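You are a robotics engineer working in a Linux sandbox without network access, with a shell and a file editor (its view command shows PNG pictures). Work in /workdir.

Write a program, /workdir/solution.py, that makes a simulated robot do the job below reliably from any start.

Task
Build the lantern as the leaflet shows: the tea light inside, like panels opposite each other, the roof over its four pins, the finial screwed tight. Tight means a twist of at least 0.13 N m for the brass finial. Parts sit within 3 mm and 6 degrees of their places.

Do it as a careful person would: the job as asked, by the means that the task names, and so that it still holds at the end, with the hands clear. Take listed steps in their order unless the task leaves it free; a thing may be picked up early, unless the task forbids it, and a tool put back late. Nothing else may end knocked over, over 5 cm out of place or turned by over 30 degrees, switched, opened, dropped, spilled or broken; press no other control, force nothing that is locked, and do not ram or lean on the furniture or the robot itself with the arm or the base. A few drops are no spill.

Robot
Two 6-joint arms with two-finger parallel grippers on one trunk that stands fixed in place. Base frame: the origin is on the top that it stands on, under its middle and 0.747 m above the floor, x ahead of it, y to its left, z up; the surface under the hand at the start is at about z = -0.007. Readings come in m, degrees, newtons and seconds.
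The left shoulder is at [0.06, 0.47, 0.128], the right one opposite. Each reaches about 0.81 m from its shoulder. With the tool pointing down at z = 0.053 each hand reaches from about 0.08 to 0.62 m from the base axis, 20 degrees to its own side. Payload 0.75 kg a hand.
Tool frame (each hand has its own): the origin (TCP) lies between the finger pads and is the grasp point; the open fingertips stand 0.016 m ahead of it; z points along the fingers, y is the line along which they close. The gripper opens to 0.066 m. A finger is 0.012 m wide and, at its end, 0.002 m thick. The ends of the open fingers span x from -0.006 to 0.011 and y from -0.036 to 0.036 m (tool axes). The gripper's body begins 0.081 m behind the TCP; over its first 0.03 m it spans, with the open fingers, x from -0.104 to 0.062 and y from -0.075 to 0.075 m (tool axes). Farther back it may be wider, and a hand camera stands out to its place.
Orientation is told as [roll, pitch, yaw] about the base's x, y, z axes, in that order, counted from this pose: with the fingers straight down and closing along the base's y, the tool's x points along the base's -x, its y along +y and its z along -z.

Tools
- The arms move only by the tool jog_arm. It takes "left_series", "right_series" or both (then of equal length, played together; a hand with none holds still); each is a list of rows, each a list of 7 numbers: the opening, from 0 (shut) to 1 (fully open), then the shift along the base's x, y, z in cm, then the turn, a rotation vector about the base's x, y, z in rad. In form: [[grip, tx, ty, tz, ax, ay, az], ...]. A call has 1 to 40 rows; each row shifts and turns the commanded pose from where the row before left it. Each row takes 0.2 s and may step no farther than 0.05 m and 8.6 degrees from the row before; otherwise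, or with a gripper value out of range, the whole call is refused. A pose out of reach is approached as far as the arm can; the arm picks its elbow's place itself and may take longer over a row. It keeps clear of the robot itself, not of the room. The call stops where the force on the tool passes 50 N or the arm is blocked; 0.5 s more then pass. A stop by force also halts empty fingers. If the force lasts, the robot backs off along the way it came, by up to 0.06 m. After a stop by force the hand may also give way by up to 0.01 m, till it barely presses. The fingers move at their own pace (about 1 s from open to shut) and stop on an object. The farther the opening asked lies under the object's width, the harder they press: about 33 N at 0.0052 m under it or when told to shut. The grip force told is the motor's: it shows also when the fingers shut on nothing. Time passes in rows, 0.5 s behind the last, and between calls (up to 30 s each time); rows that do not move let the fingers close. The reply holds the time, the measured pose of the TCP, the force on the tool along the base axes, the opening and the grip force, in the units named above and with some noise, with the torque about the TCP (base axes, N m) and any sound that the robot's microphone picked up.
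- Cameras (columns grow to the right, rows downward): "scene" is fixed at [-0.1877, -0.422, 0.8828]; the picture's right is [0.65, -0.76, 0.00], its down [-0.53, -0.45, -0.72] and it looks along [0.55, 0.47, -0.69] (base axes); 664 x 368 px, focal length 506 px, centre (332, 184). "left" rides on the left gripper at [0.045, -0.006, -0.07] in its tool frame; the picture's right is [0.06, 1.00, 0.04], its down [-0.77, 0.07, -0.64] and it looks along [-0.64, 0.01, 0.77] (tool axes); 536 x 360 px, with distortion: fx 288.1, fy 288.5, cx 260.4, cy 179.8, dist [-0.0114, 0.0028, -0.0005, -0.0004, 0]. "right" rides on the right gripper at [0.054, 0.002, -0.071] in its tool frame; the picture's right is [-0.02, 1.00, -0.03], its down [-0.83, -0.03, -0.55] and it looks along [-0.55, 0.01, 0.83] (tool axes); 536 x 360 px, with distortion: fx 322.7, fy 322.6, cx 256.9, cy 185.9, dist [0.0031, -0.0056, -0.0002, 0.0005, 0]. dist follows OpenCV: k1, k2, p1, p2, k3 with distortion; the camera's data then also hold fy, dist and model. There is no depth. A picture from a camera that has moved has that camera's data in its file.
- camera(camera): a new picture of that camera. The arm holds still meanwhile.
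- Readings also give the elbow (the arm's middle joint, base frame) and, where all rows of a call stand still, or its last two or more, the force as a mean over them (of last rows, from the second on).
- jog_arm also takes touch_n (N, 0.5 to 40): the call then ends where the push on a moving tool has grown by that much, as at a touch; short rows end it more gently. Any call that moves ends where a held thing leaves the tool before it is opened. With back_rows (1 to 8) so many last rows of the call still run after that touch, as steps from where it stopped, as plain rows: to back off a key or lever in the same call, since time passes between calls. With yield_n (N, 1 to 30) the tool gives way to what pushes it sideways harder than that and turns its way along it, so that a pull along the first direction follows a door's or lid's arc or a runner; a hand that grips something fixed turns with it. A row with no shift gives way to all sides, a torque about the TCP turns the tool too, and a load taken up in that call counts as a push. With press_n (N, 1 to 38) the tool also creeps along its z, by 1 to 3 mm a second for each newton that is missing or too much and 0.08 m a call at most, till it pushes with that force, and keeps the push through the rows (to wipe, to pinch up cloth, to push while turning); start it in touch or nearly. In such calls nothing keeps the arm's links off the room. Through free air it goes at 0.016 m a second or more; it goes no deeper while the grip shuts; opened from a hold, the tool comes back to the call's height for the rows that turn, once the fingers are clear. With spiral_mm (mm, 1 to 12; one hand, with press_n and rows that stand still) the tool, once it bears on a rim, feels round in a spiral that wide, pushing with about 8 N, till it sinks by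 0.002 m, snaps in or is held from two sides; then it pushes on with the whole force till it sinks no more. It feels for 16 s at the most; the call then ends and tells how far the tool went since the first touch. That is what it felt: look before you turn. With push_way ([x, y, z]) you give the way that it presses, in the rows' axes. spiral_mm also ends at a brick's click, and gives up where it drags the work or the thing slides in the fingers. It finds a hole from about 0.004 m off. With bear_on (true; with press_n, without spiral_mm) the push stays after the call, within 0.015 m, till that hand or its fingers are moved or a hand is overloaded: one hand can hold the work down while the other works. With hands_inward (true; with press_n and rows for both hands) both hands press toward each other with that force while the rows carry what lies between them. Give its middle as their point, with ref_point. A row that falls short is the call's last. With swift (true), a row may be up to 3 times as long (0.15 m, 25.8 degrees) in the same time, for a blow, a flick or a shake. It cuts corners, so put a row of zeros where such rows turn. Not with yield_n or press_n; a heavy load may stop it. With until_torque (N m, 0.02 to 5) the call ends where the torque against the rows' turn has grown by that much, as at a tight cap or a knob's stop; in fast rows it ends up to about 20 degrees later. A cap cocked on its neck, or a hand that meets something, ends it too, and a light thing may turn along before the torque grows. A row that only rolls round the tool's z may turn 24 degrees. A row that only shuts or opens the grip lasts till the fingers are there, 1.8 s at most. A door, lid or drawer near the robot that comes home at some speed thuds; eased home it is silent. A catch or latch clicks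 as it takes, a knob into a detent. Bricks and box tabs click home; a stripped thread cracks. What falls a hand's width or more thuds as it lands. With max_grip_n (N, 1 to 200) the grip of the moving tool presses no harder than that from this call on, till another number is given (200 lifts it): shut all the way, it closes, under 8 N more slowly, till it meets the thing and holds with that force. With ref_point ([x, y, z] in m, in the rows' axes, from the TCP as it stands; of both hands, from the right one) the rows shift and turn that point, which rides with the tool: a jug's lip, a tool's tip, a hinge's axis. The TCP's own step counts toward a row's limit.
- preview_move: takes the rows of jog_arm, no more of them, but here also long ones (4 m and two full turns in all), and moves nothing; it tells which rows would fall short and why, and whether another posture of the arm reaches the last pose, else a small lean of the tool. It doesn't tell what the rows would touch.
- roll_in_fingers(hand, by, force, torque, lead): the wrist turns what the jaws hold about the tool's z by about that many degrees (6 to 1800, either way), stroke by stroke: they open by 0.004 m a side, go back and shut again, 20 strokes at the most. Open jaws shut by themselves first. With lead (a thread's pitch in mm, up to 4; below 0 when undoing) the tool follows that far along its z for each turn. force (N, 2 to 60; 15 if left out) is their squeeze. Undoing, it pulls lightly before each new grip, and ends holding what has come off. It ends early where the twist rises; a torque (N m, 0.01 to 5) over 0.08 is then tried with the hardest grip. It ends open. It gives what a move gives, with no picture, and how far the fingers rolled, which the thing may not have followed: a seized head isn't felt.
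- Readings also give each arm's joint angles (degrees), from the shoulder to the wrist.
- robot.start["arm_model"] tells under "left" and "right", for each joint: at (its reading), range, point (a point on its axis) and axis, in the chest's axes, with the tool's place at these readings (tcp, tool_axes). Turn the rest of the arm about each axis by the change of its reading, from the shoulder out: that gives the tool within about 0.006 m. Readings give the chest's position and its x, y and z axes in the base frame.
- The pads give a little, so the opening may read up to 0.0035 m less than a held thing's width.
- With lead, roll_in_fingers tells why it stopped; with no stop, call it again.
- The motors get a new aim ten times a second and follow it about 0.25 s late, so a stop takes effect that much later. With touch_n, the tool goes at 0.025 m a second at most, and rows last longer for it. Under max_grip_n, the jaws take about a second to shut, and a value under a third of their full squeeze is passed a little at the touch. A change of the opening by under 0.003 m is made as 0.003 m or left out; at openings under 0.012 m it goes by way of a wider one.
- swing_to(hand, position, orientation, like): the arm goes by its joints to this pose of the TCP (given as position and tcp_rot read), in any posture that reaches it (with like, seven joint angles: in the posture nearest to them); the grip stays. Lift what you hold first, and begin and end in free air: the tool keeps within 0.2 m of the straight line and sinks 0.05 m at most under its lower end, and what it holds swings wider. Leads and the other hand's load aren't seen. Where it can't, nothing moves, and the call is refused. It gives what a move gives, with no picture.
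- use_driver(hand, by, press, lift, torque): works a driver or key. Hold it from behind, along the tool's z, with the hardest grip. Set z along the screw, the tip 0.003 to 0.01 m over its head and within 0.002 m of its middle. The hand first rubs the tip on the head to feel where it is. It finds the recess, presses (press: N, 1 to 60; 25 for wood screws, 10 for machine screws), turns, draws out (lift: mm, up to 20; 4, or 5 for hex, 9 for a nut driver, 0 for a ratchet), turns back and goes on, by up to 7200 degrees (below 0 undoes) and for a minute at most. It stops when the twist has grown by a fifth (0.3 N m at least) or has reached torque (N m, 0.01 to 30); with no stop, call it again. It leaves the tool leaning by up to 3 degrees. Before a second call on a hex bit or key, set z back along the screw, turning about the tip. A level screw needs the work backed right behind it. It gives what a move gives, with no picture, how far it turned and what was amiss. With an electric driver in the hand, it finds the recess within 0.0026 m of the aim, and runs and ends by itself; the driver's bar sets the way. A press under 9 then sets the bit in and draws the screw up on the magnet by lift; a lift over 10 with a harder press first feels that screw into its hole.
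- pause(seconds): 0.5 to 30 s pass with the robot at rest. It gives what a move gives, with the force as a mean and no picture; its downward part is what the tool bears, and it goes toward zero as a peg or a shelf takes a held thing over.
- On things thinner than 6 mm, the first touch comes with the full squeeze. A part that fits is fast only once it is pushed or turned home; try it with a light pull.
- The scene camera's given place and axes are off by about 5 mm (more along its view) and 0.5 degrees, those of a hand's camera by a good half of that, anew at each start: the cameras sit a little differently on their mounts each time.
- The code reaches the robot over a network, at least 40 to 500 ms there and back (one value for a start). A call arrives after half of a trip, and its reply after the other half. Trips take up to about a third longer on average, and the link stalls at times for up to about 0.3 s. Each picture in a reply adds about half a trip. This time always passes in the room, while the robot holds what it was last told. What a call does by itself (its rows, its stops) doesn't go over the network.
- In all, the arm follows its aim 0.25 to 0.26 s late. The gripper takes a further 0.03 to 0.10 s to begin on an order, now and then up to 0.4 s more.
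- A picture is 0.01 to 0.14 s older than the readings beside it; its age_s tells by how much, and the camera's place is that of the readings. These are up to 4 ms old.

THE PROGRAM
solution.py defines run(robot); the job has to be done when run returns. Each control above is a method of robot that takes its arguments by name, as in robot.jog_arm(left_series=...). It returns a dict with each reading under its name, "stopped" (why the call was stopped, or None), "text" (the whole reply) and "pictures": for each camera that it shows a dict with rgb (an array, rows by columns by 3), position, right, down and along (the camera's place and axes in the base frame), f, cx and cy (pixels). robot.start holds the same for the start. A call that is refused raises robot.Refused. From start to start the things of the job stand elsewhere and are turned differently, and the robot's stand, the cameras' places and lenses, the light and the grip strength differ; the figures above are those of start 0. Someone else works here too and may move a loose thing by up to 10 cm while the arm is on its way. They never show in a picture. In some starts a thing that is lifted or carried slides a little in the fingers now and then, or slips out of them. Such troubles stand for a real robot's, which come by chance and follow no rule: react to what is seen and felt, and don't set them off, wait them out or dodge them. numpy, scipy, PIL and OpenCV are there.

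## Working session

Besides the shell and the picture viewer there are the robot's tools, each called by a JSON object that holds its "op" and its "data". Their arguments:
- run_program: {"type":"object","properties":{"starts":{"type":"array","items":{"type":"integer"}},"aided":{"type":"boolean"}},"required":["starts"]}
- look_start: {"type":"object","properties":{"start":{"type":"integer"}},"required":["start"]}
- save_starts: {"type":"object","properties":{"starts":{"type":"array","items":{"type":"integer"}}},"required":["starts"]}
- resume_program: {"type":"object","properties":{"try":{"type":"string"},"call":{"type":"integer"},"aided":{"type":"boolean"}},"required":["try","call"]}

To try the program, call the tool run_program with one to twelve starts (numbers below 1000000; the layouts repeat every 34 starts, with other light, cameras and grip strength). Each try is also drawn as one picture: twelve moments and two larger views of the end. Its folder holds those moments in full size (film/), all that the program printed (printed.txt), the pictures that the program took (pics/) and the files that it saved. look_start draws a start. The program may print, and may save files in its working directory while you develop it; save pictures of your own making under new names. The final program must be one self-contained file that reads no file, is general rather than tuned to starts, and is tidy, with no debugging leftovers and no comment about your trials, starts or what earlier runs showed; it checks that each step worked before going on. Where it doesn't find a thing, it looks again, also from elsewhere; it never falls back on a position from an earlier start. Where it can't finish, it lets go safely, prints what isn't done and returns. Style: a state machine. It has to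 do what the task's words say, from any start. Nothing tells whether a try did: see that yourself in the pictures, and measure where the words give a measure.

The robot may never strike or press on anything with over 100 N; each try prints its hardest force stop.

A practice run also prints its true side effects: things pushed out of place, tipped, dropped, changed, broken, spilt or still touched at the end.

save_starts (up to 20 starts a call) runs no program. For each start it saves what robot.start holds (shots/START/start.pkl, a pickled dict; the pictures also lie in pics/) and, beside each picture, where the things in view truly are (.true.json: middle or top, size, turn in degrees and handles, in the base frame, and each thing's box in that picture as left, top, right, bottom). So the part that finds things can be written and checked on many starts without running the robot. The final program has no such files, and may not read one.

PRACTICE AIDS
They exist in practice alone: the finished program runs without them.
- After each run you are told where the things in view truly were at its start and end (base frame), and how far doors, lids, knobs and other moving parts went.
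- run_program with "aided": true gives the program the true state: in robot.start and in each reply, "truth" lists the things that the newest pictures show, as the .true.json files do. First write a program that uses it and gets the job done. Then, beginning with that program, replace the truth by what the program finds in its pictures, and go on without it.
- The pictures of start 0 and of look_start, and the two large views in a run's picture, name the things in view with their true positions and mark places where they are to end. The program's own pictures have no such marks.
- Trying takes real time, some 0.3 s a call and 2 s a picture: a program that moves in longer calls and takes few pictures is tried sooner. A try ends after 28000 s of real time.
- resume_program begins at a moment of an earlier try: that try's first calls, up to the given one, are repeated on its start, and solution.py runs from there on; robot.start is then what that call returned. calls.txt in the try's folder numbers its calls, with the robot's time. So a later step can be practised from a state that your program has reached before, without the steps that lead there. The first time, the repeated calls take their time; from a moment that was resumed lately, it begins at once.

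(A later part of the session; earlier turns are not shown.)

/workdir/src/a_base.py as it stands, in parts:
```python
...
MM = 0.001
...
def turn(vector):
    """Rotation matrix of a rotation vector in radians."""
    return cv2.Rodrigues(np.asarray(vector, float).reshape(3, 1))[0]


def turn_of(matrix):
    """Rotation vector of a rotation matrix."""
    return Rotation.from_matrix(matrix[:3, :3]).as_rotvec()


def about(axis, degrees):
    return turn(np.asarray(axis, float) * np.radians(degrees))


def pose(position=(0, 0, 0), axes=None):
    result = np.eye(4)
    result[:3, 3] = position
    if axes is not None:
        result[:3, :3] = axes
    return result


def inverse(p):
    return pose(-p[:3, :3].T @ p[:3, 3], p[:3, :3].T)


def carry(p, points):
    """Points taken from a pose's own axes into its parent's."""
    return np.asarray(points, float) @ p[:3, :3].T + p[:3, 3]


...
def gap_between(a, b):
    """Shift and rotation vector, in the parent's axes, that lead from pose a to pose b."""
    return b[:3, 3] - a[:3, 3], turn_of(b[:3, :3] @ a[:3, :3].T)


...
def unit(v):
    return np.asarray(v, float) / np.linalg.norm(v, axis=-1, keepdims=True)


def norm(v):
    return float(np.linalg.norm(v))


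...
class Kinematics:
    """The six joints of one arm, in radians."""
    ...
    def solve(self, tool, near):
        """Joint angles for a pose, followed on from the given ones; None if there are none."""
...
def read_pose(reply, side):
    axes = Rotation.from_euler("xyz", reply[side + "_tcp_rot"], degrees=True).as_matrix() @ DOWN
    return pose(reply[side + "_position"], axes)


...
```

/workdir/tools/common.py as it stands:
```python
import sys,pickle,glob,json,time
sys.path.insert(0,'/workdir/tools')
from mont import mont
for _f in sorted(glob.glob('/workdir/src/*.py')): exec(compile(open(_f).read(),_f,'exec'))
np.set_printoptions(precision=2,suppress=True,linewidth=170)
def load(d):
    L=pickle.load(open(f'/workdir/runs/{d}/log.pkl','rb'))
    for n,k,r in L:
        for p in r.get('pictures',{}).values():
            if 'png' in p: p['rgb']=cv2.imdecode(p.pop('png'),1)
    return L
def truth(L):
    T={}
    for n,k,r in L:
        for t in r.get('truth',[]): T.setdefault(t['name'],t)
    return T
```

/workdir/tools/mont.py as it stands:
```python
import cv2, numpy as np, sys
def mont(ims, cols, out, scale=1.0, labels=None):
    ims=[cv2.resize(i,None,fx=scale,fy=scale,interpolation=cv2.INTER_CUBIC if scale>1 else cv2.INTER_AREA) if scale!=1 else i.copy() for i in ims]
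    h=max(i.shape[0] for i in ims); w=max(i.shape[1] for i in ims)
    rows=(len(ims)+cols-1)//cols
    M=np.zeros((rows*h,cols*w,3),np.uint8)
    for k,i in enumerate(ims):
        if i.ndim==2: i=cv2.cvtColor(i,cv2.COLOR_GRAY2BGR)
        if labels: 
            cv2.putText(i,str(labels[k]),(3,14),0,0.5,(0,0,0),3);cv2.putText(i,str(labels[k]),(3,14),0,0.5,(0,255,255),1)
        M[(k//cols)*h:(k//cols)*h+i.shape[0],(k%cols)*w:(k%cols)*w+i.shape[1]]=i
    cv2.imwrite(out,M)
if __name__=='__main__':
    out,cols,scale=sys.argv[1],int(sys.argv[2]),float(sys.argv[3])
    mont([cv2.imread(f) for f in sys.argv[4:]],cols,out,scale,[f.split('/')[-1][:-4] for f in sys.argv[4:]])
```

View /workdir/view/a.png

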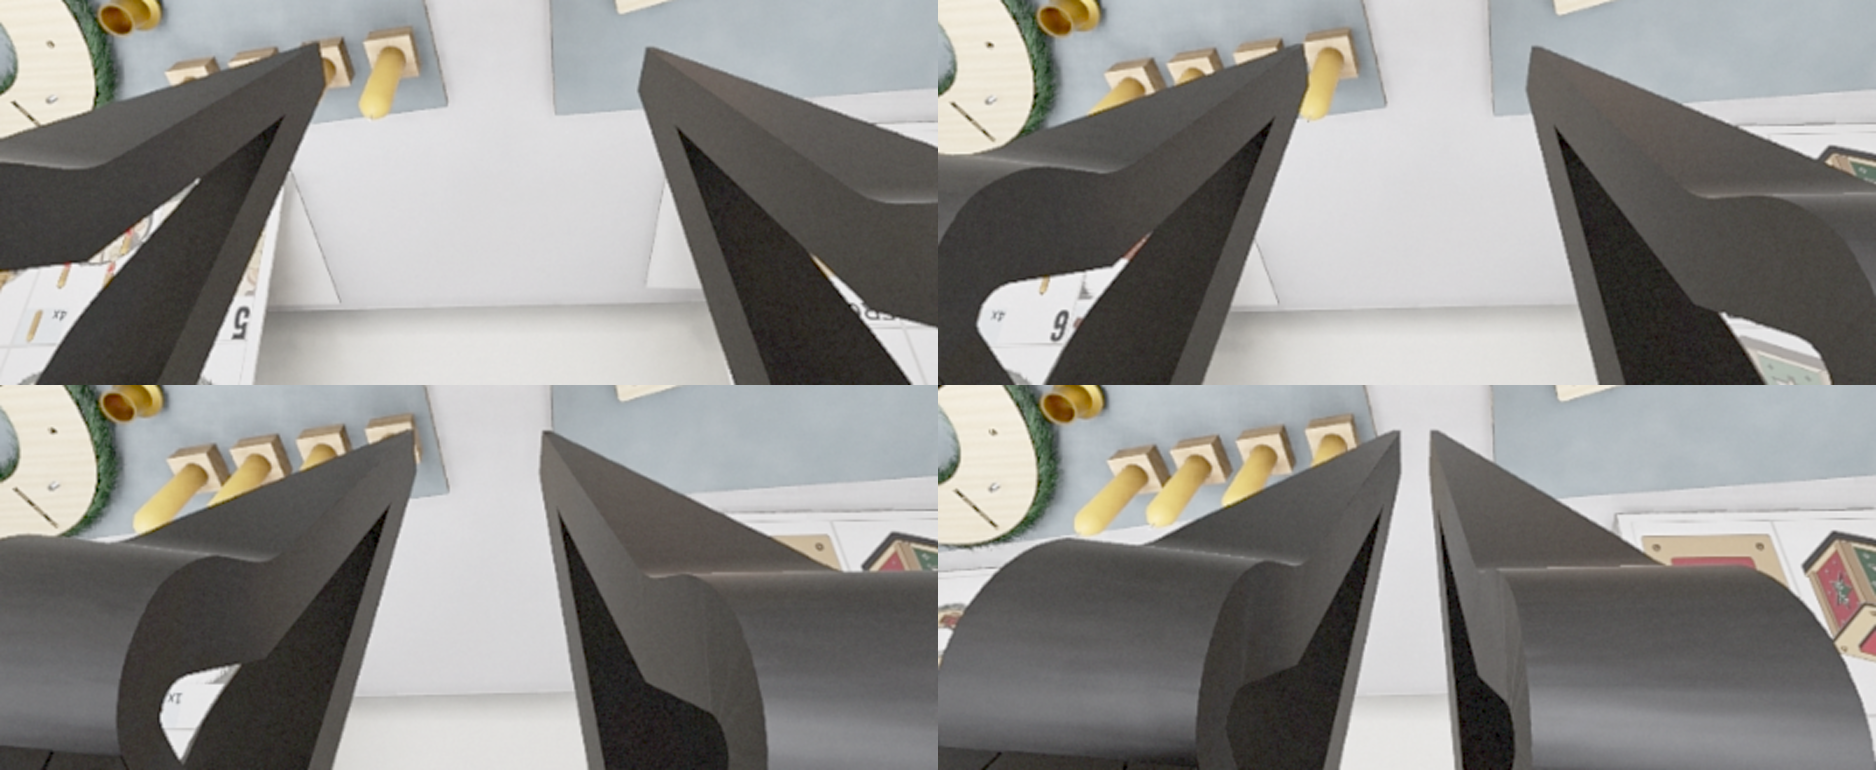

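```bash
cd /workdir && cat > src/b_vision.py <<'E'
# ---------------------------------------------------------------- pictures

def ramp(value, low, high):
    return np.clip((value - low) / (high - low), 0.0, 1.0).astype(np.float32)


def lookup(image, uv):
    """Values of an image at a two-dimensional array of pixel positions."""
    uv = np.asarray(uv, np.float32)
    return cv2.remap(image, uv[..., 0], uv[..., 1], cv2.INTER_LINEAR, borderMode=cv2.BORDER_REPLICATE)


class Picture:
    """One camera picture with its lens and its place as the robot tells it."""

    def __init__(self, data):
        self.rgb = np.asarray(data["rgb"], np.float32)
        self.height, self.width = self.rgb.shape[:2]
        self.focal = np.array([data["f"], data.get("fy", data["f"])], float)
        self.centre = np.array([data["cx"], data["cy"]], float) - 0.5
        self.dist = np.array(data.get("dist", np.zeros(5)), float)
        axes = Rotation.from_matrix(np.array([data["right"], data["down"], data["along"]]).T)
        self.told = pose(data["position"], axes.as_matrix())
        self.free = np.ones((self.height, self.width), np.uint8)
        self.maps = {}

    def project(self, points):
        x, y = (points[..., :2] / np.maximum(points[..., 2:], 0.004)).clip(-3, 3).T
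        k1, k2, p1, p2, k3 = self.dist
        r = np.minimum(x * x + y * y, 2.0)
        gain = 1 + r * (k1 + r * (k2 + r * k3))
        bent = np.array([x * gain + 2 * p1 * x * y + p2 * (r + 2 * x * x),
                         y * gain + 2 * p2 * x * y + p1 * (r + 2 * y * y)]).T
        return bent * self.focal + self.centre

    def rays(self, uv):
        uv = np.asarray(uv, float)
        ray = np.concatenate([(uv - self.centre) / self.focal, np.ones(uv.shape[:-1] + (1,))], -1)
        for _ in range(4):
            ray[..., :2] += (uv - self.project(ray)) / self.focal
        return unit(ray)

    def shows(self, uv, border=3):
        inside = ((uv >= border) & (uv <= [self.width - 1 - border, self.height - 1 - border])).all(-1)
        column, row = np.where(inside[..., None], uv, 0).round().astype(int).T
        return inside & (self.free[row, column].T > 0)

    def paint(self, canvas, points, value):
        """Fill the hull of some points, given in the camera's axes."""
        if (points[:, 2] > 0.004).any():
            hull = cv2.convexHull((self.project(points) * 16).astype(np.int32))
            cv2.fillConvexPoly(canvas, hull, value, shift=4)

    def likeness(self, stuff):
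        """For each pixel, from 0 to 1, how much it looks like that stuff."""
        if not self.maps:
            self.maps = colour_maps(self.rgb)
        return self.maps[stuff]


def colour_maps(rgb):
    soft = cv2.GaussianBlur(rgb, (0, 0), 0.8)
    coarse = soft[::4, ::4].reshape(-1, 3)
    level = coarse.min(1)
    pale = coarse[(level >= np.percentile(level, 75)) & (coarse.max(1) < 252)]
    white = np.median(pale, 0) if len(pale) else np.full(3, 250.0)
    r, g, b = np.moveaxis(np.log(soft / white + 0.04), 2, 0)
    return {
        "wood": ramp(r - b, 0.02, 0.22) * ramp(g - b, -0.02, 0.08) * ramp(r - g, 0.75, 0.55),
        "star": ramp(r - g, 0.3, 0.7) * ramp(r - 2 * g + b, 0.1, 0.4),
        "fir": ramp(g - r, 0.2, 0.45) * ramp(g - b, 0.05, 0.2),
        "dark": ramp(np.maximum(r, np.maximum(g, b)), -0.8, -1.4),
    }


# ------------------------------------------------------------------ shapes

class Shape:
    """A thing's edges, as sample points, and the convex solids that it is made of. Built in mm."""

    def __init__(self, stuff, spacing=2.5):
        self.stuff = stuff
        self.spacing = spacing
        self.edges = np.zeros((0, 13))
        self.corners = []
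        self.planes = np.zeros((0, 10, 4))

    def edge(self, a, b, normal, other):
        a, b = np.asarray(a, float), np.asarray(b, float)
        count = max(1, round(norm(b - a) / self.spacing))
        points = a + (b - a) * ((np.arange(count) + 0.5) / count)[:, None]
        rest = np.r_[unit(b - a), normal, other, np.dot(normal, other) < 0.8]
        self.edges = np.vstack([self.edges, np.c_[points * MM, np.tile(rest, (count, 1))]])

    def prism(self, outline, low, high, foot=True):
        """The edges of an outline drawn up along z; it runs anticlockwise, or clockwise for a hole."""
        points = np.c_[outline, np.zeros(len(outline))]
        following = np.roll(points, -1, 0)
        normals = unit(np.cross(following - points, Z))
        for i, (a, b) in enumerate(zip(points, following)):
            self.edge(a + high * Z, b + high * Z, Z, normals[i])
            self.edge(a + low * Z, a + high * Z, normals[i - 1], normals[i])
            if foot:
                self.edge(a + low * Z, b + low * Z, -Z, normals[i])

    def lathe(self, profile, centre=(0, 0), sides=32):
        """The edges of a (radius, height) profile, given from the bottom up, spun about z."""
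        def normal(i, angle):
            if i < 0 or i >= len(profile) - 1:
                return -Z if i < 0 else Z
            (r0, z0), (r1, z1) = profile[i], profile[i + 1]
            return unit([(z1 - z0) * np.cos(angle), (z1 - z0) * np.sin(angle), r0 - r1])

        def point(i, angle):
            r, z = profile[i]
            return centre[0] + r * np.cos(angle), centre[1] + r * np.sin(angle), z

        step = 2 * np.pi / sides
        for i, angle in itertools.product(range(len(profile)), np.arange(sides) * step):
            middle = angle + step / 2
            self.edge(point(i, angle), point(i, angle + step), normal(i - 1, middle), normal(i, middle))
            if i:
                self.edge(point(i - 1, angle), point(i, angle),
                          normal(i - 1, middle - step), normal(i - 1, middle))

    def solid(self, outline, low, high):
        """A convex prism of up to eight sides that hides what lies behind it."""
        points = np.c_[outline, np.zeros(len(outline))]
        normals = unit(np.cross(np.roll(points, -1, 0) - points, Z))
        planes = np.vstack([np.c_[normals, (normals * points).sum(1) * MM],
                            np.r_[Z, high * MM], np.r_[-Z, -low * MM]])
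        self.planes = np.concatenate([self.planes, np.resize(planes, (1, 10, 4))])
        self.corners.append(np.vstack([points + low * Z, points + high * Z]) * MM)

    def hides(self, eye, points, short=0.0006):
        """Which points lie behind this shape as seen from the eye, all in the shape's axes."""
        way = points - eye
        start = (self.planes[..., 3] - 0.00005 - self.planes[..., :3] @ eye)[..., None].astype(np.float32)
        rate = (self.planes[..., :3] @ way.T).astype(np.float32)
        rate[np.abs(rate) < 1e-9] = 1e-9
        crossing = start / rate
        enter = np.where(rate < 0, crossing, 0).max(1)
        leave = np.where(rate > 0, crossing, 9).min(1)
        return (enter < np.minimum(leave, 1 - short / np.linalg.norm(way, axis=1))).any(0)

    def mask(self, picture, place):
        canvas = np.zeros((picture.height, picture.width), np.float32)
        for corners in self.corners:
            picture.paint(canvas, carry(place, corners), 1.0)
        return canvas

    def visible(self, picture, place, others=()):
        """Points and directions of the edges that show at this place in the camera's axes."""
        eye = inverse(place)[:3, 3]
        way = eye - self.edges[:, :3]
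        first, second = (way * self.edges[:, 6:9]).sum(1) > 0, (way * self.edges[:, 9:12]).sum(1) > 0
        edges = self.edges[np.where(self.edges[:, 12] > 0, first | second, first ^ second)]
        seen = carry(place, edges[:, :3])
        edges = edges[(seen[:, 2] > 0.02) & picture.shows(picture.project(seen))]
        edges = edges[~self.hides(eye, edges[:, :3])]
        for shape, where in others:
            back = inverse(where)
            edges = edges[~shape.hides(back[:3, 3], carry(back @ place, edges[:, :3]), 0.002)]
        return edges[:, :3], edges[:, 3:6]


def box(x0, x1, y0, y1):
    return np.array([(x0, y0), (x1, y0), (x1, y1), (x0, y1)], float)


def circle(radius, sides=8, centre=(0, 0)):
    angles = np.arange(sides) * 2 * np.pi / sides
    return np.c_[np.cos(angles), np.sin(angles)] * radius + centre


def quarters(outline):
    return [np.asarray(outline, float) @ about(Z, 90 * k)[:2, :2].T for k in range(4)]


# ------------------------------------------------------------ edge fitting

def across(picture, points, ways):
    """Pixel positions of edge points given in the camera's axes, and the edges' normals there."""
    uv = picture.project(points)
    along = picture.project(points + ways * 0.0005) - uv
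    return uv, unit(np.c_[along[:, 1], -along[:, 0]] + 1e-9)


def find_edges(image, uv, normals, reach, falling=False):
    """Offset along each normal of the likeliest edge within reach, and its strength."""
    offsets = np.arange(-reach - 1.5, reach + 1.6, 0.5)
    line = uv[:, None] + normals[:, None] * offsets[:, None]
    beside = normals[:, None, ::-1] * [1, -1]
    profile = sum(lookup(image, line + beside * k) for k in (-1, 0, 1)).reshape(len(uv), len(offsets), -1) / 3
    slope = (profile[:, :-4] + profile[:, 1:-3] - profile[:, 3:-1] - profile[:, 4:]) / 2
    slope = slope[..., 0].clip(0) if falling else np.sqrt((slope ** 2).mean(2))
    before, here, after = slope[:, :-2], slope[:, 1:-1], slope[:, 2:]
    offsets = offsets[3:-3]
    score = ((here >= before) & (here > after)) * np.sqrt(here) * np.exp(-(offsets / reach) ** 2)
    best = (np.arange(len(uv)), score.argmax(1))
    bend = np.minimum(before[best] - 2 * here[best] + after[best], -1e-6)
    offset = offsets[best[1]] + (0.25 * (before[best] - after[best]) / bend).clip(-0.5, 0.5)
    return offset, here[best] * (score[best] > 0)


def twist(step):
    return pose(step[:3], turn(step[3:]))


def twist_of(p):
    return np.r_[p[:3, 3], cv2.Rodrigues(p[:3, :3])[0].ravel()]


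def edge_jacobian(picture, place, points, normals):
    """Pixels that edge points move along their normals for a small twist of the shape."""
    seen = carry(place, points)
    scaled = normals * picture.focal / seen[:, 2:]
    pull = np.c_[scaled, -(scaled * seen[:, :2]).sum(1) / seen[:, 2]] @ place[:3, :3]
    return np.c_[pull, np.cross(points, pull)]


class Fit:
    """A shape's place in a picture: the pose in the camera's axes and how well the edges fix it."""

    def __init__(self, picture, shape, guess, spread, others=()):
        self.picture, self.shape, self.others = picture, shape, others
        self.guess = self.place = guess
        self.prior = np.linalg.inv(spread)
        self.information = np.zeros((6, 6))
        self.pull = np.zeros(6)
        self.count, self.support = 0, 0.0

    def blockers(self):
        """The other things, which move along with this one as the view is corrected."""
        change = self.place @ inverse(self.guess)
        return [(shape, change @ where) for shape, where in self.others]

    def slide(self, reach, spins=(0,)):
        """Shift the outline in the picture to where it covers the most of its stuff."""
        picture = self.picture
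        known = picture.free.astype(np.float32)
        stuff = (picture.likeness(self.shape.stuff) - 0.5) * known
        stuff = cv2.resize(stuff, None, fx=0.5, fy=0.5, interpolation=cv2.INTER_AREA)
        pad = int(reach / 2) + 1
        stuff = cv2.copyMakeBorder(stuff, pad, pad, pad, pad, cv2.BORDER_CONSTANT, value=0)
        best, start = -np.inf, self.place
        for spin in spins:
            place = start @ pose(axes=about(Z, spin))
            mask = cv2.resize(self.shape.mask(picture, place), None, fx=0.5, fy=0.5, interpolation=cv2.INTER_AREA)
            if mask.sum() < 4:
                continue
            scores = cv2.matchTemplate(stuff, mask - 0.85 * cv2.GaussianBlur(mask, (0, 0), 3.5), cv2.TM_CCORR)
            _, score, _, spot = cv2.minMaxLoc(scores)
            if score > best:
                middle = 2 * np.argwhere(mask > 0).mean(0)[::-1]
                old, new = picture.rays([middle, middle + 2 * (np.array(spot) - pad)])
                best, self.place = score, pose(axes=turn(np.cross(old, new))) @ place
        return self

    def hug(self, reaches=(10, 7, 5, 3)):
        """Draw the outline onto the border of its stuff."""
        for reach in reaches:
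            points, ways = self.shape.visible(self.picture, self.place, self.blockers())
            if len(points) < 8:
                break
            uv, normals = across(self.picture, carry(self.place, points), ways @ self.place[:3, :3].T)
            mask = self.shape.mask(self.picture, self.place)
            behind, ahead = lookup(mask, uv + normals * np.array([-2.0, 2.0])[:, None, None])
            rim = np.abs(behind - ahead) > 0.8
            if rim.sum() < 8:
                break
            normals = normals[rim] * np.sign(behind - ahead)[rim, None]
            offset, strength = find_edges(self.picture.likeness(self.shape.stuff), uv[rim], normals, reach, True)
            self.adjust(points[rim], uv[rim], normals, offset, ramp(strength, 0.08, 0.3), 0.35 * reach)
        return self

    def sharpen(self, reaches=(3, 2, 1.5)):
        """Draw all edges onto the nearest edges of the picture."""
        points, ways = self.shape.visible(self.picture, self.place, self.blockers())
        if len(points) < 8:
            self.count, self.support = 0, 0.0
            return self
        for reach in reaches:
            uv, normals = across(self.picture, carry(self.place, points), ways @ self.place[:3, :3].T)
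            offset, strength = find_edges(self.picture.rgb, uv, normals, reach)
            self.adjust(points, uv, normals, offset, ramp(strength, 3.0, 14.0), 0.3 * reach)
        return self

    def adjust(self, points, uv, normals, offset, trust, tolerance):
        target = (uv * normals).sum(1) + offset
        noise = 1.5 * tolerance * max(1.0, len(points) / 150) ** 0.5
        for _ in range(5):
            miss = target - (self.picture.project(carry(self.place, points)) * normals).sum(1)
            weight = trust / (1 + (miss / tolerance) ** 2) / noise ** 2
            jacobian = edge_jacobian(self.picture, self.place, points, normals)
            self.information = jacobian.T @ (jacobian * weight[:, None])
            pull = jacobian.T @ (weight * miss)
            step = np.linalg.solve(self.information + self.prior,
                                   pull + self.prior @ twist_of(inverse(self.place) @ self.guess))
            self.place = self.place @ twist(step)
            self.pull = pull - self.information @ step
        self.count = len(points)
        self.support = float(np.mean((np.abs(miss) < 0.8) * (trust > 0.2)))
        self.matches = points, normals, target, trust, miss
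E
cat > src/c_parts.py <<'E'
# ------------------------------------------------------------------- parts

def frame_shape(a=55.0, b=40.0, s0=44.6, s1=49.8, d=44.8, zt=114.5, zf=16.7, p=49.5, h0=70.5, h1=38.5, zh=7.8,
                r0=19.5, r1=25.0, zr=20.0, pr=3.0, zp=124.0, w=58.0):
    shape = Shape("wood", 3.0)
    shape.prism(box(-w, w, -w, w), 0, zf)
    shape.solid(box(-w, w, -w, w), 0, zf)
    shape.prism(circle(r1, 40), zf, zr, foot=False)
    shape.prism(circle(r0, 40)[::-1], zf, zr, foot=False)
    for outline in quarters([(a, b), (a, a), (b, a), (b, s1), (d, s1), (d, d), (s1, d), (s1, b)]):
        shape.prism(outline, zf, zt)
    for outline in quarters(box(b, s0, b, s0)):
        shape.prism(outline, zf, zt)
    for outline in quarters(box(b, a, b, a)):
        shape.solid(outline, zf, zt)
    for centre in quarters((p, p)):
        shape.lathe([(pr, zt), (pr * 0.93, zt + 4), (pr * 0.5, zp)], centre, 8)
        shape.solid(circle(pr * 0.7, 8, centre), zt, zp - 1)
    for outline in quarters([(h0, h1), (h0, h0), (h1, h0), (h1, w - 1), (w - 1, w - 1), (w - 1, h1)]):
        shape.prism(outline, 0, zh)
    for outline in quarters(box(h1, h0, h1, h0)):
        shape.solid(outline, 0, zh)
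    return shape
E
cat > /tmp/h.py <<'E'
exec(open('/workdir/tools/common.py').read())
from scipy.optimize import least_squares
L=load('005_start8')
P=Picture(L[0][2]['pictures']['right']); M=inverse(read_pose(L[0][2],'right'))@P.told
def uv(p,X0,Y0): return (np.array(p)-[X0,Y0]+.5)/1.75-.5+[0,140]
I1=(65.9,0,0,{-1:dict(B=(310,43),C=(319,42),D=(325,85),E=(195,384)),1:dict(B=(655,47),C=(646,46),D=(638,90),E=(740,384))})
I4=(5.9,938,385,{-1:dict(A=(1152,544),B=(1392,431),C=(1401,430),D=(1402,473),E=(1343,772),G=(1070,539)),1:dict(A=(1665,565),B=(1438,431),C=(1429,430),D=(1429,474),E=(1456,766),G=(1750,570))})
I3=(26.1,0,385,{-1:dict(A=(133,543),G=(20,536)),1:dict(A=(838,570),G=(935,575))})
F={}
for s in (-1,1):
  for n in 'GABCDE':
    def res(x): return np.concatenate([P.project(carry(inverse(M),(x+[0,s*g/2,0])*MM)[None])[0]-uv(d[s][n],X0,Y0) for g,X0,Y0,d in (I1,I3,I4) if n in d[s]])
    r=least_squares(res,np.zeros(3)); F[s,n]=r.x; print(s,n,r.x,r.fun)
pickle.dump(F,open('/tmp/F.pkl','wb'))
E
python3 /tmp/h.py
```

```text
-1 G [ 28.15 -20.79 -42.27] [ 0.02 -0.49 -0.02  0.48]
-1 A [ 17.06 -23.45 -29.07] [ 0.03 -0.73 -0.03  0.72]
-1 B [ 9.35  0.4  19.19] [-0.    0.03  0.   -0.03]
-1 C [ 9.41  2.19 19.64] [-0.    0.04  0.   -0.04]
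-1 D [-0.16  2.39 18.63] [ 0.01 -0.27 -0.01  0.27]
-1 E [-17.28  -2.19 -34.92] [ 0.38 -4.45 -0.38  4.28]
1 G [ 21.87  31.96 -34.54] [-0.01  0.25  0.01 -0.25]
1 A [ 20.04  25.9  -32.19] [-0.    0.02  0.   -0.02]
1 B [ 9.62  3.73 19.54] [-0.01  0.61  0.01 -0.63]
1 C [ 9.91  1.93 19.31] [-0.01  0.6   0.01 -0.62]
1 D [-0.34  2.12 19.71] [-0.03  0.9   0.03 -0.92]
1 E [-18.68   7.53 -29.79] [-0.39  4.43  0.39 -4.64]
```

```bash
cd /workdir && cat > src/d_fingers.py <<'E'
# ----------------------------------------------------------------- fingers

FINGERS = {
    -1: np.array([[24, -45, -40], [24, -2, -40], [18.5, -24.5, -33.5], [9.5, -1.8, 16], [9.5, 0, 16], [-0.3, 0, 16], [-18, -4.8, -36]]),
    1: np.array([[24, 45, -40], [24, 2, -40], [18.5, 24.5, -33.5], [9.5, 1.8, 16], [9.5, 0, 16], [-0.3, 0, 16], [-18, 4.8, -36]]),
}
FINGER_EDGES = [(2, 3, np.linspace(0.3, 0.97, 24)), (4, 5, np.linspace(0.15, 0.85, 8)),
                (5, 6, np.linspace(0.04, 0.9, 24))]


def finger_points(sign, gap):
    return FINGERS[sign] * MM + sign * gap / 2 * Y


def finger_edges(gap):
    """Points on both fingers' outlines in the tool's axes, and directions that keep the finger on one side."""
    points, ways = [], []
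    for sign, (i, j, shares) in itertools.product(FINGERS, FINGER_EDGES):
        corners = finger_points(sign, gap)
        points.append(corners[i] + np.outer(shares, corners[j] - corners[i]))
        ways.append(np.tile(-sign * unit(corners[j] - corners[i]), (len(shares), 1)))
    return np.vstack(points), np.vstack(ways)


def mask_fingers(picture, mount, gap, margin=4):
    for sign in FINGERS:
        corners = finger_points(sign, gap)
        behind = corners[[0, 1, 6]] * [0, 1, 0] + [-0.04, sign * 0.006, -0.05]
        for hull in (np.vstack([corners[2:], behind]), np.vstack([corners[:2], behind])):
            picture.paint(picture.free, carry(inverse(mount), hull), 0)
    picture.free = cv2.erode(picture.free, np.ones((2 * margin + 1,) * 2, np.uint8))


def fit_mount(views, told):
    """The camera's true pose on the tool, from the fingers' outlines in (picture, gap) views."""
    place = guess = inverse(told)
    prior = np.diag(np.r_[[0.004] * 3, [np.radians(0.3)] * 3] ** -2.0)
    support, found = 0.0, []
    for reach in (28, 20, 12, 7, 4, 2.5, 2):
        found = []
        for picture, gap in views:
            points, ways = finger_edges(gap)
            uv, normals = across(picture, carry(place, points), ways @ place[:3, :3].T)
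            image = picture.likeness("dark") if reach > 5 else -picture.rgb.mean(2) / 60
            offset, strength = find_edges(image, uv, normals, reach, True)
            found.append((picture, points, normals, (uv * normals).sum(1) + offset,
                          ramp(strength, 0.08, 0.3) * picture.shows(uv)))
        for _ in range(4):
            miss = np.concatenate([t - (p.project(carry(place, x)) * n).sum(1) for p, x, n, t, _ in found])
            jacobian = np.vstack([edge_jacobian(p, place, x, n) for p, x, n, _, _ in found])
            trust = np.concatenate([f[4] for f in found])
            weight = trust / (1 + (miss / (0.3 * reach)) ** 2) / (0.4 * reach) ** 2
            step = np.linalg.solve(jacobian.T @ (jacobian * weight[:, None]) + prior,
                                   jacobian.T @ (weight * miss) + prior @ twist_of(inverse(place) @ guess))
            place = place @ twist(step)
            support = float(np.mean((np.abs(miss) < 0.8) & (trust > 0.2)))
    fit_mount.found = found
    return inverse(place), support
E
cat > /tmp/h.py <<'E'
exec(open('/workdir/tools/common.py').read())
from scipy.optimize import least_squares
sets=[]
for d in ['005_start0','005_start1','005_start8','005_start6']:
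    L=load(d)
    for h in ('left','right'):
        v=[]
        for n,k,r in L:
            if h+'_finger_gap' in r: last=r
            if h in r.get('pictures',{}): v.append((r['pictures'][h],last))
        v=[(Picture(a),b) for a,b in v[-6:-1]]
        sets.append((d+h,[(a,b[h+'_finger_gap']) for a,b in v],inverse(read_pose(v[0][1],h))@v[0][0].told))
for f in sorted(glob.glob('/workdir/shots/*/start.pkl')):
    s=pickle.load(open(f,'rb'))
    for h in ('left','right'):
        P=Picture(s['pictures'][h]); sets.append((f[15:-10]+h,[(P,s[h+'_finger_gap'])],inverse(read_pose(s,h))@P.told))
T=np.array([np.r_[t[:3,3]*1000,np.degrees(turn_of(t[:3,:3]@(about(Y,-36)@about(Z,90)).T))] for _,_,t in sets]);print('told',T.mean(0),T.std(0),T.min(0),T.max(0))
f=np.array([v[0][0].focal[0] for _,v,_ in sets]);print(f.min(),f.max(), np.abs([v[0][0].dist for _,v,_ in sets]).max(0))
for it in range(4):
    H=np.eye(30)*1e-2;g=np.zeros(30);O=[];S=[];RS=[]
    for name,v,told in sets:
        m,sup=fit_mount(v,told); found=fit_mount.found; place=inverse(m)
        for p,_ in v: p.maps={'dark':p.maps['dark']}
        O.append(np.r_[(m[:3,3]-told[:3,3])*1000,np.degrees(gap_between(told,m)[1])]);S.append(sup)
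        if sup<.6: continue
        def res(): return np.concatenate([t-(p.project(carry(place,finger_edges(gp)[0]))*n).sum(1) for (p,x,n,t,_),(_,gp) in zip(found,v)])
        r=res();J=[]
        for s in (-1,1):
            for i in range(2,7):
                for a in range(3):
                    FINGERS[s][i,a]+=.01;J.append((r-res())/.01);FINGERS[s][i,a]-=.01
        J=np.array(J).T;Jp=np.vstack([edge_jacobian(p,place,x,n) for p,x,n,_,_ in found])
        w=np.concatenate([f[4] for f in found])/(1+(r/.6)**2)/.64
        prior=np.diag(np.r_[[0.003]*3,[np.radians(0.3)]*3]**-2.)
        A=Jp.T@(Jp*w[:,None])+prior;B=J.T@(Jp*w[:,None]);b=Jp.T@(w*r)+prior@twist_of(m@inverse(told))
        H+=J.T@(J*w[:,None])-B@np.linalg.solve(A,B.T);g+=J.T@(w*r)-B@np.linalg.solve(A,b);RS.append(np.median(np.abs(r)))
    dx=np.linalg.solve(H+np.eye(30),g).reshape(2,5,3);FINGERS[-1][2:]+=dx[0];FINGERS[1][2:]+=dx[1]
    O=np.array(O);print(it,np.median(RS),np.sort(S)[:6],O.mean(0),O.std(0),np.abs(O).max(0))
print(FINGERS);print(O[:8]);print([(sets[i][0],S[i]) for i in np.argsort(S)[:5]])
for i,(n,_,_) in enumerate(sets):
    if n[:-4] in('0','1','8','6') or n[:-5] in ('0','1','8','6'): print(n,O[i])
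E
python3 /tmp/h.py
```

```text
told [ 51.27   0.12 -71.07  -0.13   0.84  -0.32] [3.34 4.22 1.93 2.93 3.04 4.84] [ 43.6   -8.93 -74.84  -5.5   -4.   -10.43] [ 58.52   8.58 -67.74   6.45   6.18   9.42]
244.5 330.4 [0.05 0.03 0.   0.   0.  ]
0 0.24727223645712826 [0.71 0.71 0.71 0.72 0.72 0.76] [-0.17 -0.1  -1.08 -0.    0.22  0.04] [2.42 1.68 3.06 0.14 0.16 0.21] [5.61 4.74 9.72 0.34 0.76 0.58]
1 0.08638281636483214 [0.79 0.8  0.82 0.84 0.84 0.85] [ 0.03 -0.04 -0.11 -0.02  0.    0.07] [2.44 1.76 3.04 0.19 0.15 0.23] [ 5.73  5.03 10.74  0.44  0.42  0.63]
2 0.08199461358306692 [0.79 0.81 0.83 0.84 0.84 0.85] [ 0.03  0.01  0.01 -0.03 -0.    0.08] [2.44 1.77 3.04 0.19 0.15 0.23] [ 5.72  5.03 10.84  0.45  0.42  0.63]
3 0.08261817141955063 [0.79 0.81 0.83 0.83 0.84 0.84] [ 0.02  0.04  0.03 -0.03 -0.    0.08] [2.44 1.77 3.04 0.19 0.15 0.23] [ 5.71  5.01 10.86  0.45  0.42  0.63]
{-1: array([[ 24.  , -45.  , -40.  ],
       [ 24.  ,  -2.  , -40.  ],
       [ 19.57, -23.56, -33.79],
       [  9.66,  -1.43,  15.93],
       [  9.38,   0.14,  16.36],
       [ -0.32,   0.22,  16.2 ],
       [-19.3 ,  -5.16, -35.81]]), 1: array([[ 24.  ,  45.  , -40.  ],
       [ 24.  ,   2.  , -40.  ],
       [ 19.3 ,  24.13, -33.6 ],
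       [  9.42,   2.07,  16.14],
       [  9.39,   0.17,  16.23],
       [ -0.43,   0.14,  16.25],
       [-19.37,   5.38, -35.73]])}
[[ 3.91 -2.56 -2.44 -0.11  0.34 -0.2 ]
 [ 2.6   1.6  -2.76  0.18  0.04  0.28]
 [-0.02  1.94  1.28 -0.12 -0.09 -0.09]
 [-1.59  0.74  2.79 -0.21  0.03  0.19]
 [ 3.27  1.32 -2.66 -0.13 -0.03 -0.03]
 [ 0.29 -1.29 -4.04  0.23 -0.1   0.61]
 [-4.03 -2.95  4.2  -0.14  0.02 -0.27]
 [ 1.43  0.91  0.71 -0.01  0.07  0.29]]
[('30left', 0.7946428571428571), ('33left', 0.8125), ('5left', 0.8303571428571429), ('31left', 0.8303571428571429), ('12left', 0.8392857142857143)]
0left [ 3.97 -2.2  -1.98 -0.09  0.29 -0.21]
0right [ 2.57  1.32 -2.48  0.21  0.07  0.24]
1left [ 0.09  1.86  1.13 -0.23 -0.06 -0.14]
1right [-1.85  1.2   2.25 -0.09  0.06  0.36]
10left [ 0.38 -0.95  5.56 -0.39 -0.09 -0.16]
11left [-0.61 -0.96  0.25 -0.45  0.03  0.01]
12left [ 3.32 -1.1  -4.05  0.06 -0.22  0.11]
13left [-1.86 -2.58  2.82 -0.16 -0.08 -0.03]
14left [ 0.08  0.14 -1.34 -0.34 -0.05  0.12]
15left [ 0.35 -3.19  4.23 -0.15  0.03  0.1 ]
16left [ 4.03 -0.15 -4.43 -0.13  0.06 -0.01]
17left [-2.41 -1.82  2.83 -0.4   0.12  0.06]
18left [ 5.71 -5.01 -4.9   0.06  0.33  0.  ]
19left [-2.32  1.48  4.38 -0.1   0.07 -0.24]
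6left [-4.33 -2.82  4.16 -0.18  0.01 -0.18]
6right [ 1.36  1.22  0.72  0.08 -0.02  0.26]
68left [-3.42  1.54  5.33 -0.04  0.26 -0.26]
69left [ 3.3  -1.68 -5.52 -0.22  0.01 -0.  ]
8left [ 3.44  1.22 -2.58 -0.17 -0.07 -0.13]
8right [ 0.37 -1.08 -3.67  0.16 -0.15  0.57]
```

```bash
cd /workdir && python3 - <<'E'
import re
s=open('src/d_fingers.py').read()
a=s.index('FINGERS = {');b=s.index('FINGER_EDGES')
s=s[:a]+'''FINGERS = {
    -1: np.array([[27, -45, -42], [27, -2, -42], [19.57, -23.56, -33.79], [9.66, -1.43, 15.93],
                  [9.38, 0.14, 16.36], [-0.32, 0.22, 16.2], [-19.3, -5.16, -35.81]]),
    1: np.array([[27, 45, -42], [27, 2, -42], [19.3, 24.13, -33.6], [9.42, 2.07, 16.14],
                 [9.39, 0.17, 16.23], [-0.43, 0.14, 16.25], [-19.37, 5.38, -35.73]]),
}
'''+s[b:]
open('src/d_fingers.py','w').write(s)
E
cat >> tools/common.py <<'E'
def draw(P,items,k=2,crop=None):
    im=cv2.resize(P.rgb[...,::-1].astype(np.uint8),None,fx=k,fy=k,interpolation=cv2.INTER_CUBIC)
    m=cv2.resize(P.free,None,fx=k,fy=k,interpolation=0); im[cv2.morphologyEx(m,cv2.MORPH_GRADIENT,np.ones((2,2)))>0]=(255,128,0)
    for shape,place,col in items:
        pts,_=shape.visible(P,place)
        for u in (P.project(carry(place,pts))+.5)*k-.5: cv2.circle(im,tuple((u*16).round().astype(int).tolist()),8,col,-1,cv2.LINE_AA,4)
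    return im
E
cat > /tmp/k.py <<'E'
exec(open('/workdir/tools/common.py').read())
SH=frame_shape(); print(len(SH.edges))
out={};ims=[]
for d in ['005_start0','005_start1','005_start8','005_start6']:
    L=load(d);t=truth(L)['lantern frame']; s=(t['size'][0]+t['size'][2])/240
    F=pose([*t['centre'][:2],t['foot_top_z'][0]],about(Z,t['yaw']+90))
    for h in ('left','right'):
        v=[];cmd=None
        for n,k,r in L:
            if h+'_finger_gap' in r: last=r
            if n=='note' and k['side']==h: cmd=k
            if h in r.get('pictures',{}): v.append((Picture(r['pictures'][h]),last,cmd))
        told=inverse(read_pose(v[0][1],h))@v[0][0].told
        M,sup=fit_mount([(a,b[h+'_finger_gap']) for a,b,_ in v[-6:-1]],told)
        R=[];t0=time.time()
        for P,r,cmd in v[1:-6]:
            mask_fingers(P,M,r[h+'_finger_gap'])
            tool=P.told@inverse(told)
            g=inverse(tool@M)@F; g[:3,3]/=s
            f=Fit(P,SH,g,np.diag(np.r_[[.02]*3,[.07]*3]**2)).slide(45,(-4,0,4)).hug().sharpen().sharpen((2,1.5))
            P.maps={}
            R.append(dict(P=P,place=f.place,info=f.information,sup=f.support,n=f.count,tool=tool,r=r,cmd=cmd))
            if len(R) in (3,): ims.append(draw(P,[(SH,f.place,(255,0,255))],1.5)[:400,100:700])
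        print(d,h,(time.time()-t0)/len(R),' '.join('%d/%d'%(a['sup']*100,a['n']) for a in R))
        out[d,h]=dict(R=R,M=M,s=s,F=F,K=Kinematics(L[0][2],h))
pickle.dump(out,open('/tmp/fits.pkl','wb'))
mont(ims[:6],3,'view/a.jpg')
E
python3 /tmp/k.py
```

```text
2924
005_start0 left 0.019928884506225587 0/0 73/1427 0/0 0/0 0/0 0/1400 0/0 0/1418 0/0 0/0 0/1400 0/0 0/0 0/1431 0/1413 0/0 15/1418 24/1418 0/1448 0/1453 0/1409 19/1414 42/1371 79/1375 19/1371 42/1372 88/1370 22/1374 81/1370 58/1370
005_start0 right 0.022510123252868653 0/0 0/0 0/1400 0/0 0/1386 0/1381 78/1363 0/1381 0/1388 0/1376 0/1370 0/1394 0/0 0/1370 1/1367 0/1369 0/1463 0/1506 0/1476 0/1453 0/1483 0/1456 0/1372 72/1368 77/1375 0/1378 24/1375 0/1364 0/1374 75/1365
005_start1 left 0.01667186419169108 0/0 0/0 0/0 0/1400 0/0 0/0 0/0 0/0 0/0 0/0 0/1421 0/0 0/1383 0/0 0/0 0/0 0/1482 0/1454 0/1468 0/1463 0/1463 0/1451 0/1367 0/1367 0/1369 0/1372 0/1367 0/1367 0/1368 0/1363
005_start1 right 0.02373629411061605 0/1409 0/1365 0/1381 0/1385 79/1367 0/1364 0/1372 0/1398 0/1394 0/1389 0/1381 0/1387 1/1388 0/1487 0/1384 0/1394 0/1367 0/1361 0/1370 0/1473 0/1468 0/1450 0/1369 0/1371 0/1370 0/1369 0/1371 0/1367 0/1365 0/1373
005_start8 left 0.019327704111735025 0/0 0/1409 0/0 95/1420 0/0 0/0 1/1403 0/0 1/1385 0/0 0/1385 0/0 0/1392 0/0 0/0 0/1413 0/1430 1/1413 9/1422 52/1447 0/1410 12/1446 1/1374 0/1378 18/1375 0/1384 5/1381 0/1378 22/1390 0/1379
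005_start8 right 0.02372143268585205 15/1364 0/1397 0/0 0/1359 0/0 72/1384 0/1374 38/1417 0/1386 0/1406 78/1393 20/1369 77/1384 20/1404 22/1396 23/1396 19/1366 89/1359 0/1356 0/1470 0/1476 11/1507 0/1368 0/1368 0/1370 0/1368 0/1367 0/1367 0/1370 0/1372
005_start6 left 0.0195552666982015 0/0 0/0 0/0 0/1399 0/0 0/1387 0/1378 0/1397 0/0 0/0 0/1437 0/0 0/1383 0/0 18/1389 0/0 0/1471 0/1451 0/1412 0/1463 99/1455 0/1465 79/1373 55/1366 0/1366 19/1362 27/1369 98/1370 18/1374 3/1372
005_start6 right 0.022509312629699706 4/1394 0/1431 19/1395 0/1397 19/1405 94/1396 61/1369 0/1387 0/1386 0/1386 0/1378 0/0 76/1383 0/1377 0/1377 0/1400 0/0 0/0 0/1448 0/1474 5/1450 0/1453 0/1365 0/1371 0/1373 0/1370 0/1366 28/1367 0/1369 0/1368
```

View /workdir/view/a.jpg

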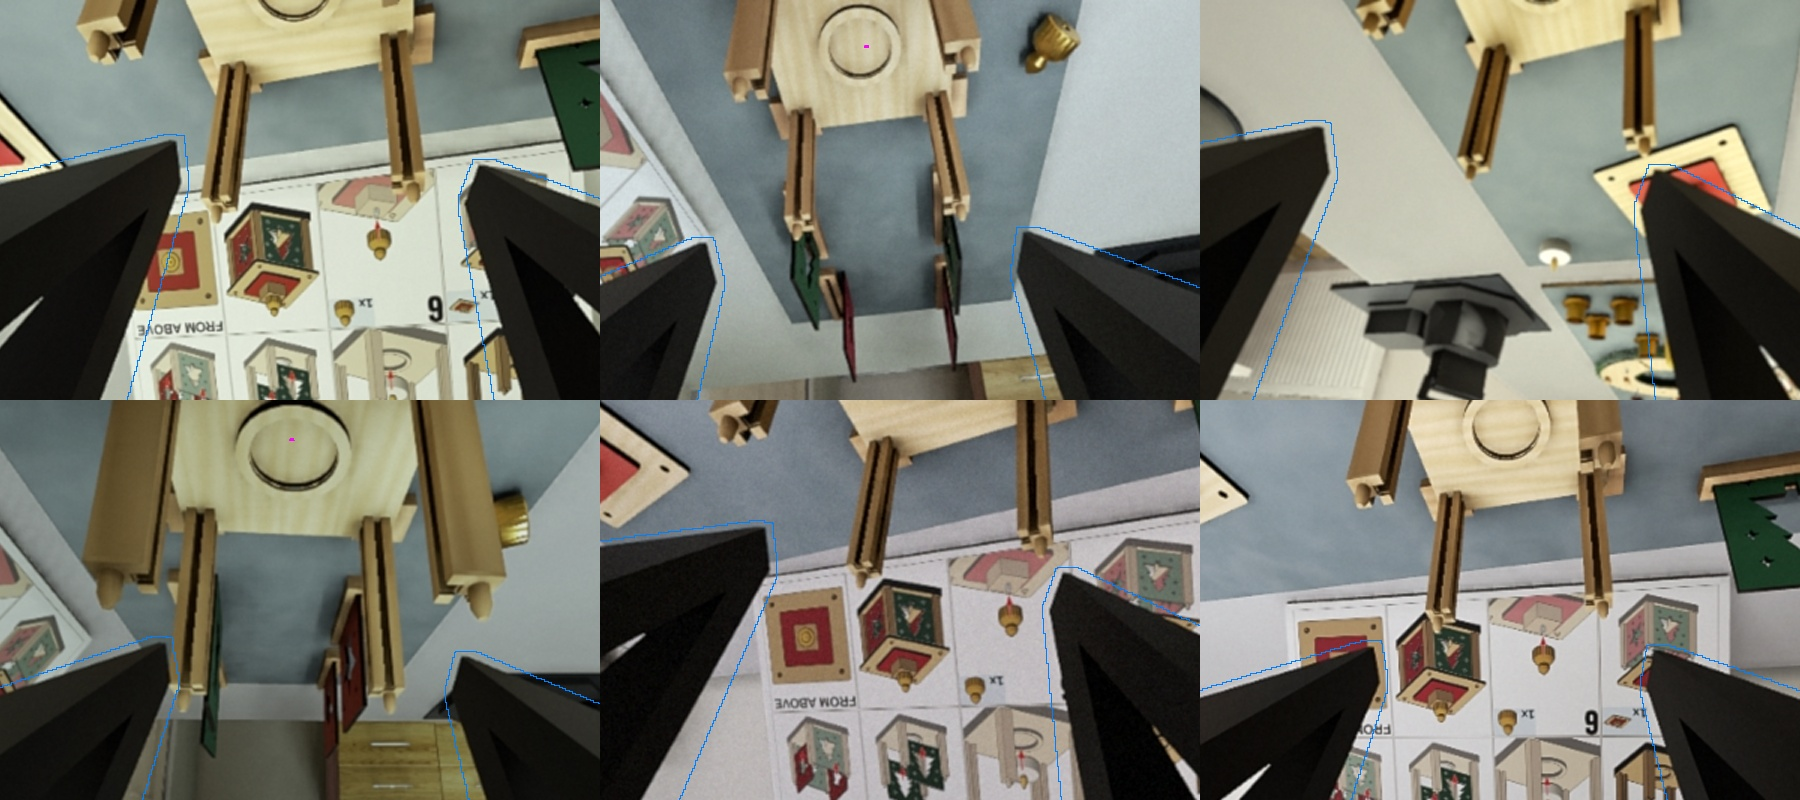

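```bash
cd /workdir && sed -i 's#/240#/.240#' /tmp/k.py && python3 /tmp/k.py
```

```text
2924
005_start0 left 0.040739941596984866 83/709 81/1246 81/807 76/821 82/756 77/863 73/785 78/1039 81/607 81/1006 77/793 76/851 82/545 75/634 84/1207 80/778 82/959 83/891 82/1308 82/932 75/838 70/1133 81/1122 80/1169 82/1304 80/1215 80/1144 79/1259 80/1148 83/1272
005_start0 right 0.042756994565327965 75/889 65/701 80/1080 74/883 74/1085 74/900 78/1127 77/1051 77/1130 76/1028 76/1165 71/947 75/838 65/1039 76/1135 77/1033 78/1328 80/1400 80/1485 75/1274 79/1413 76/1205 80/1329 76/1313 75/1331 76/1378 77/1306 74/1278 78/1320 77/1275
005_start1 left 0.039228328069051105 80/611 76/616 72/690 75/877 69/811 73/869 79/742 77/716 77/701 78/571 68/920 75/688 73/944 67/796 78/727 79/586 75/1284 73/1157 73/1506 68/1065 74/796 77/1347 76/1136 76/1201 75/1022 74/1113 74/1068 75/1165 77/1063 75/991
005_start1 right 0.04332864284515381 72/1089 73/935 68/1074 72/1230 77/1255 76/1073 75/1200 80/1309 78/1264 79/1161 77/1133 78/1229 75/1275 79/1420 79/1249 77/1239 75/1056 74/964 73/1117 79/1445 77/1428 79/1490 77/1315 76/1248 77/1270 76/1276 80/1298 77/1287 78/1266 80/1290
005_start8 left 0.04324342409769694 84/674 82/1344 85/645 80/1387 79/922 75/674 80/961 74/567 83/968 76/536 77/808 84/1001 79/846 75/799 75/554 77/850 78/1170 83/1229 80/1266 80/1309 82/1139 79/1190 82/1360 82/1372 83/1336 80/1359 80/1391 79/1370 79/1322 80/1379
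005_start8 right 0.04508974552154541 80/1156 82/1211 81/1001 77/1048 76/940 84/1138 89/973 79/1295 82/1223 81/1451 80/1158 84/1027 86/1160 80/1386 79/1306 85/1232 78/1130 82/1023 79/1043 84/1415 84/1445 83/1524 80/1270 80/1293 82/1292 81/1283 82/1292 80/1272 81/1248 85/1256
005_start6 left 0.04056634902954102 85/624 81/786 81/584 80/913 75/1028 78/762 82/707 78/858 86/676 79/806 74/1307 81/658 78/876 83/712 83/902 86/638 81/1350 82/1181 81/1038 81/1481 77/1049 80/939 80/1011 80/1090 81/1022 80/1063 80/1032 78/1047 81/1093 79/1055
005_start6 right 0.043980677922566734 73/1126 73/1444 74/1037 76/1061 78/1149 77/1048 82/1107 69/1012 80/1101 72/1083 78/758 78/668 75/1088 79/1141 81/1055 79/1167 83/662 75/832 77/1319 76/1389 80/1528 76/1365 76/1223 74/1126 73/1074 80/1219 78/1230 78/1171 78/1178 76/1099
```

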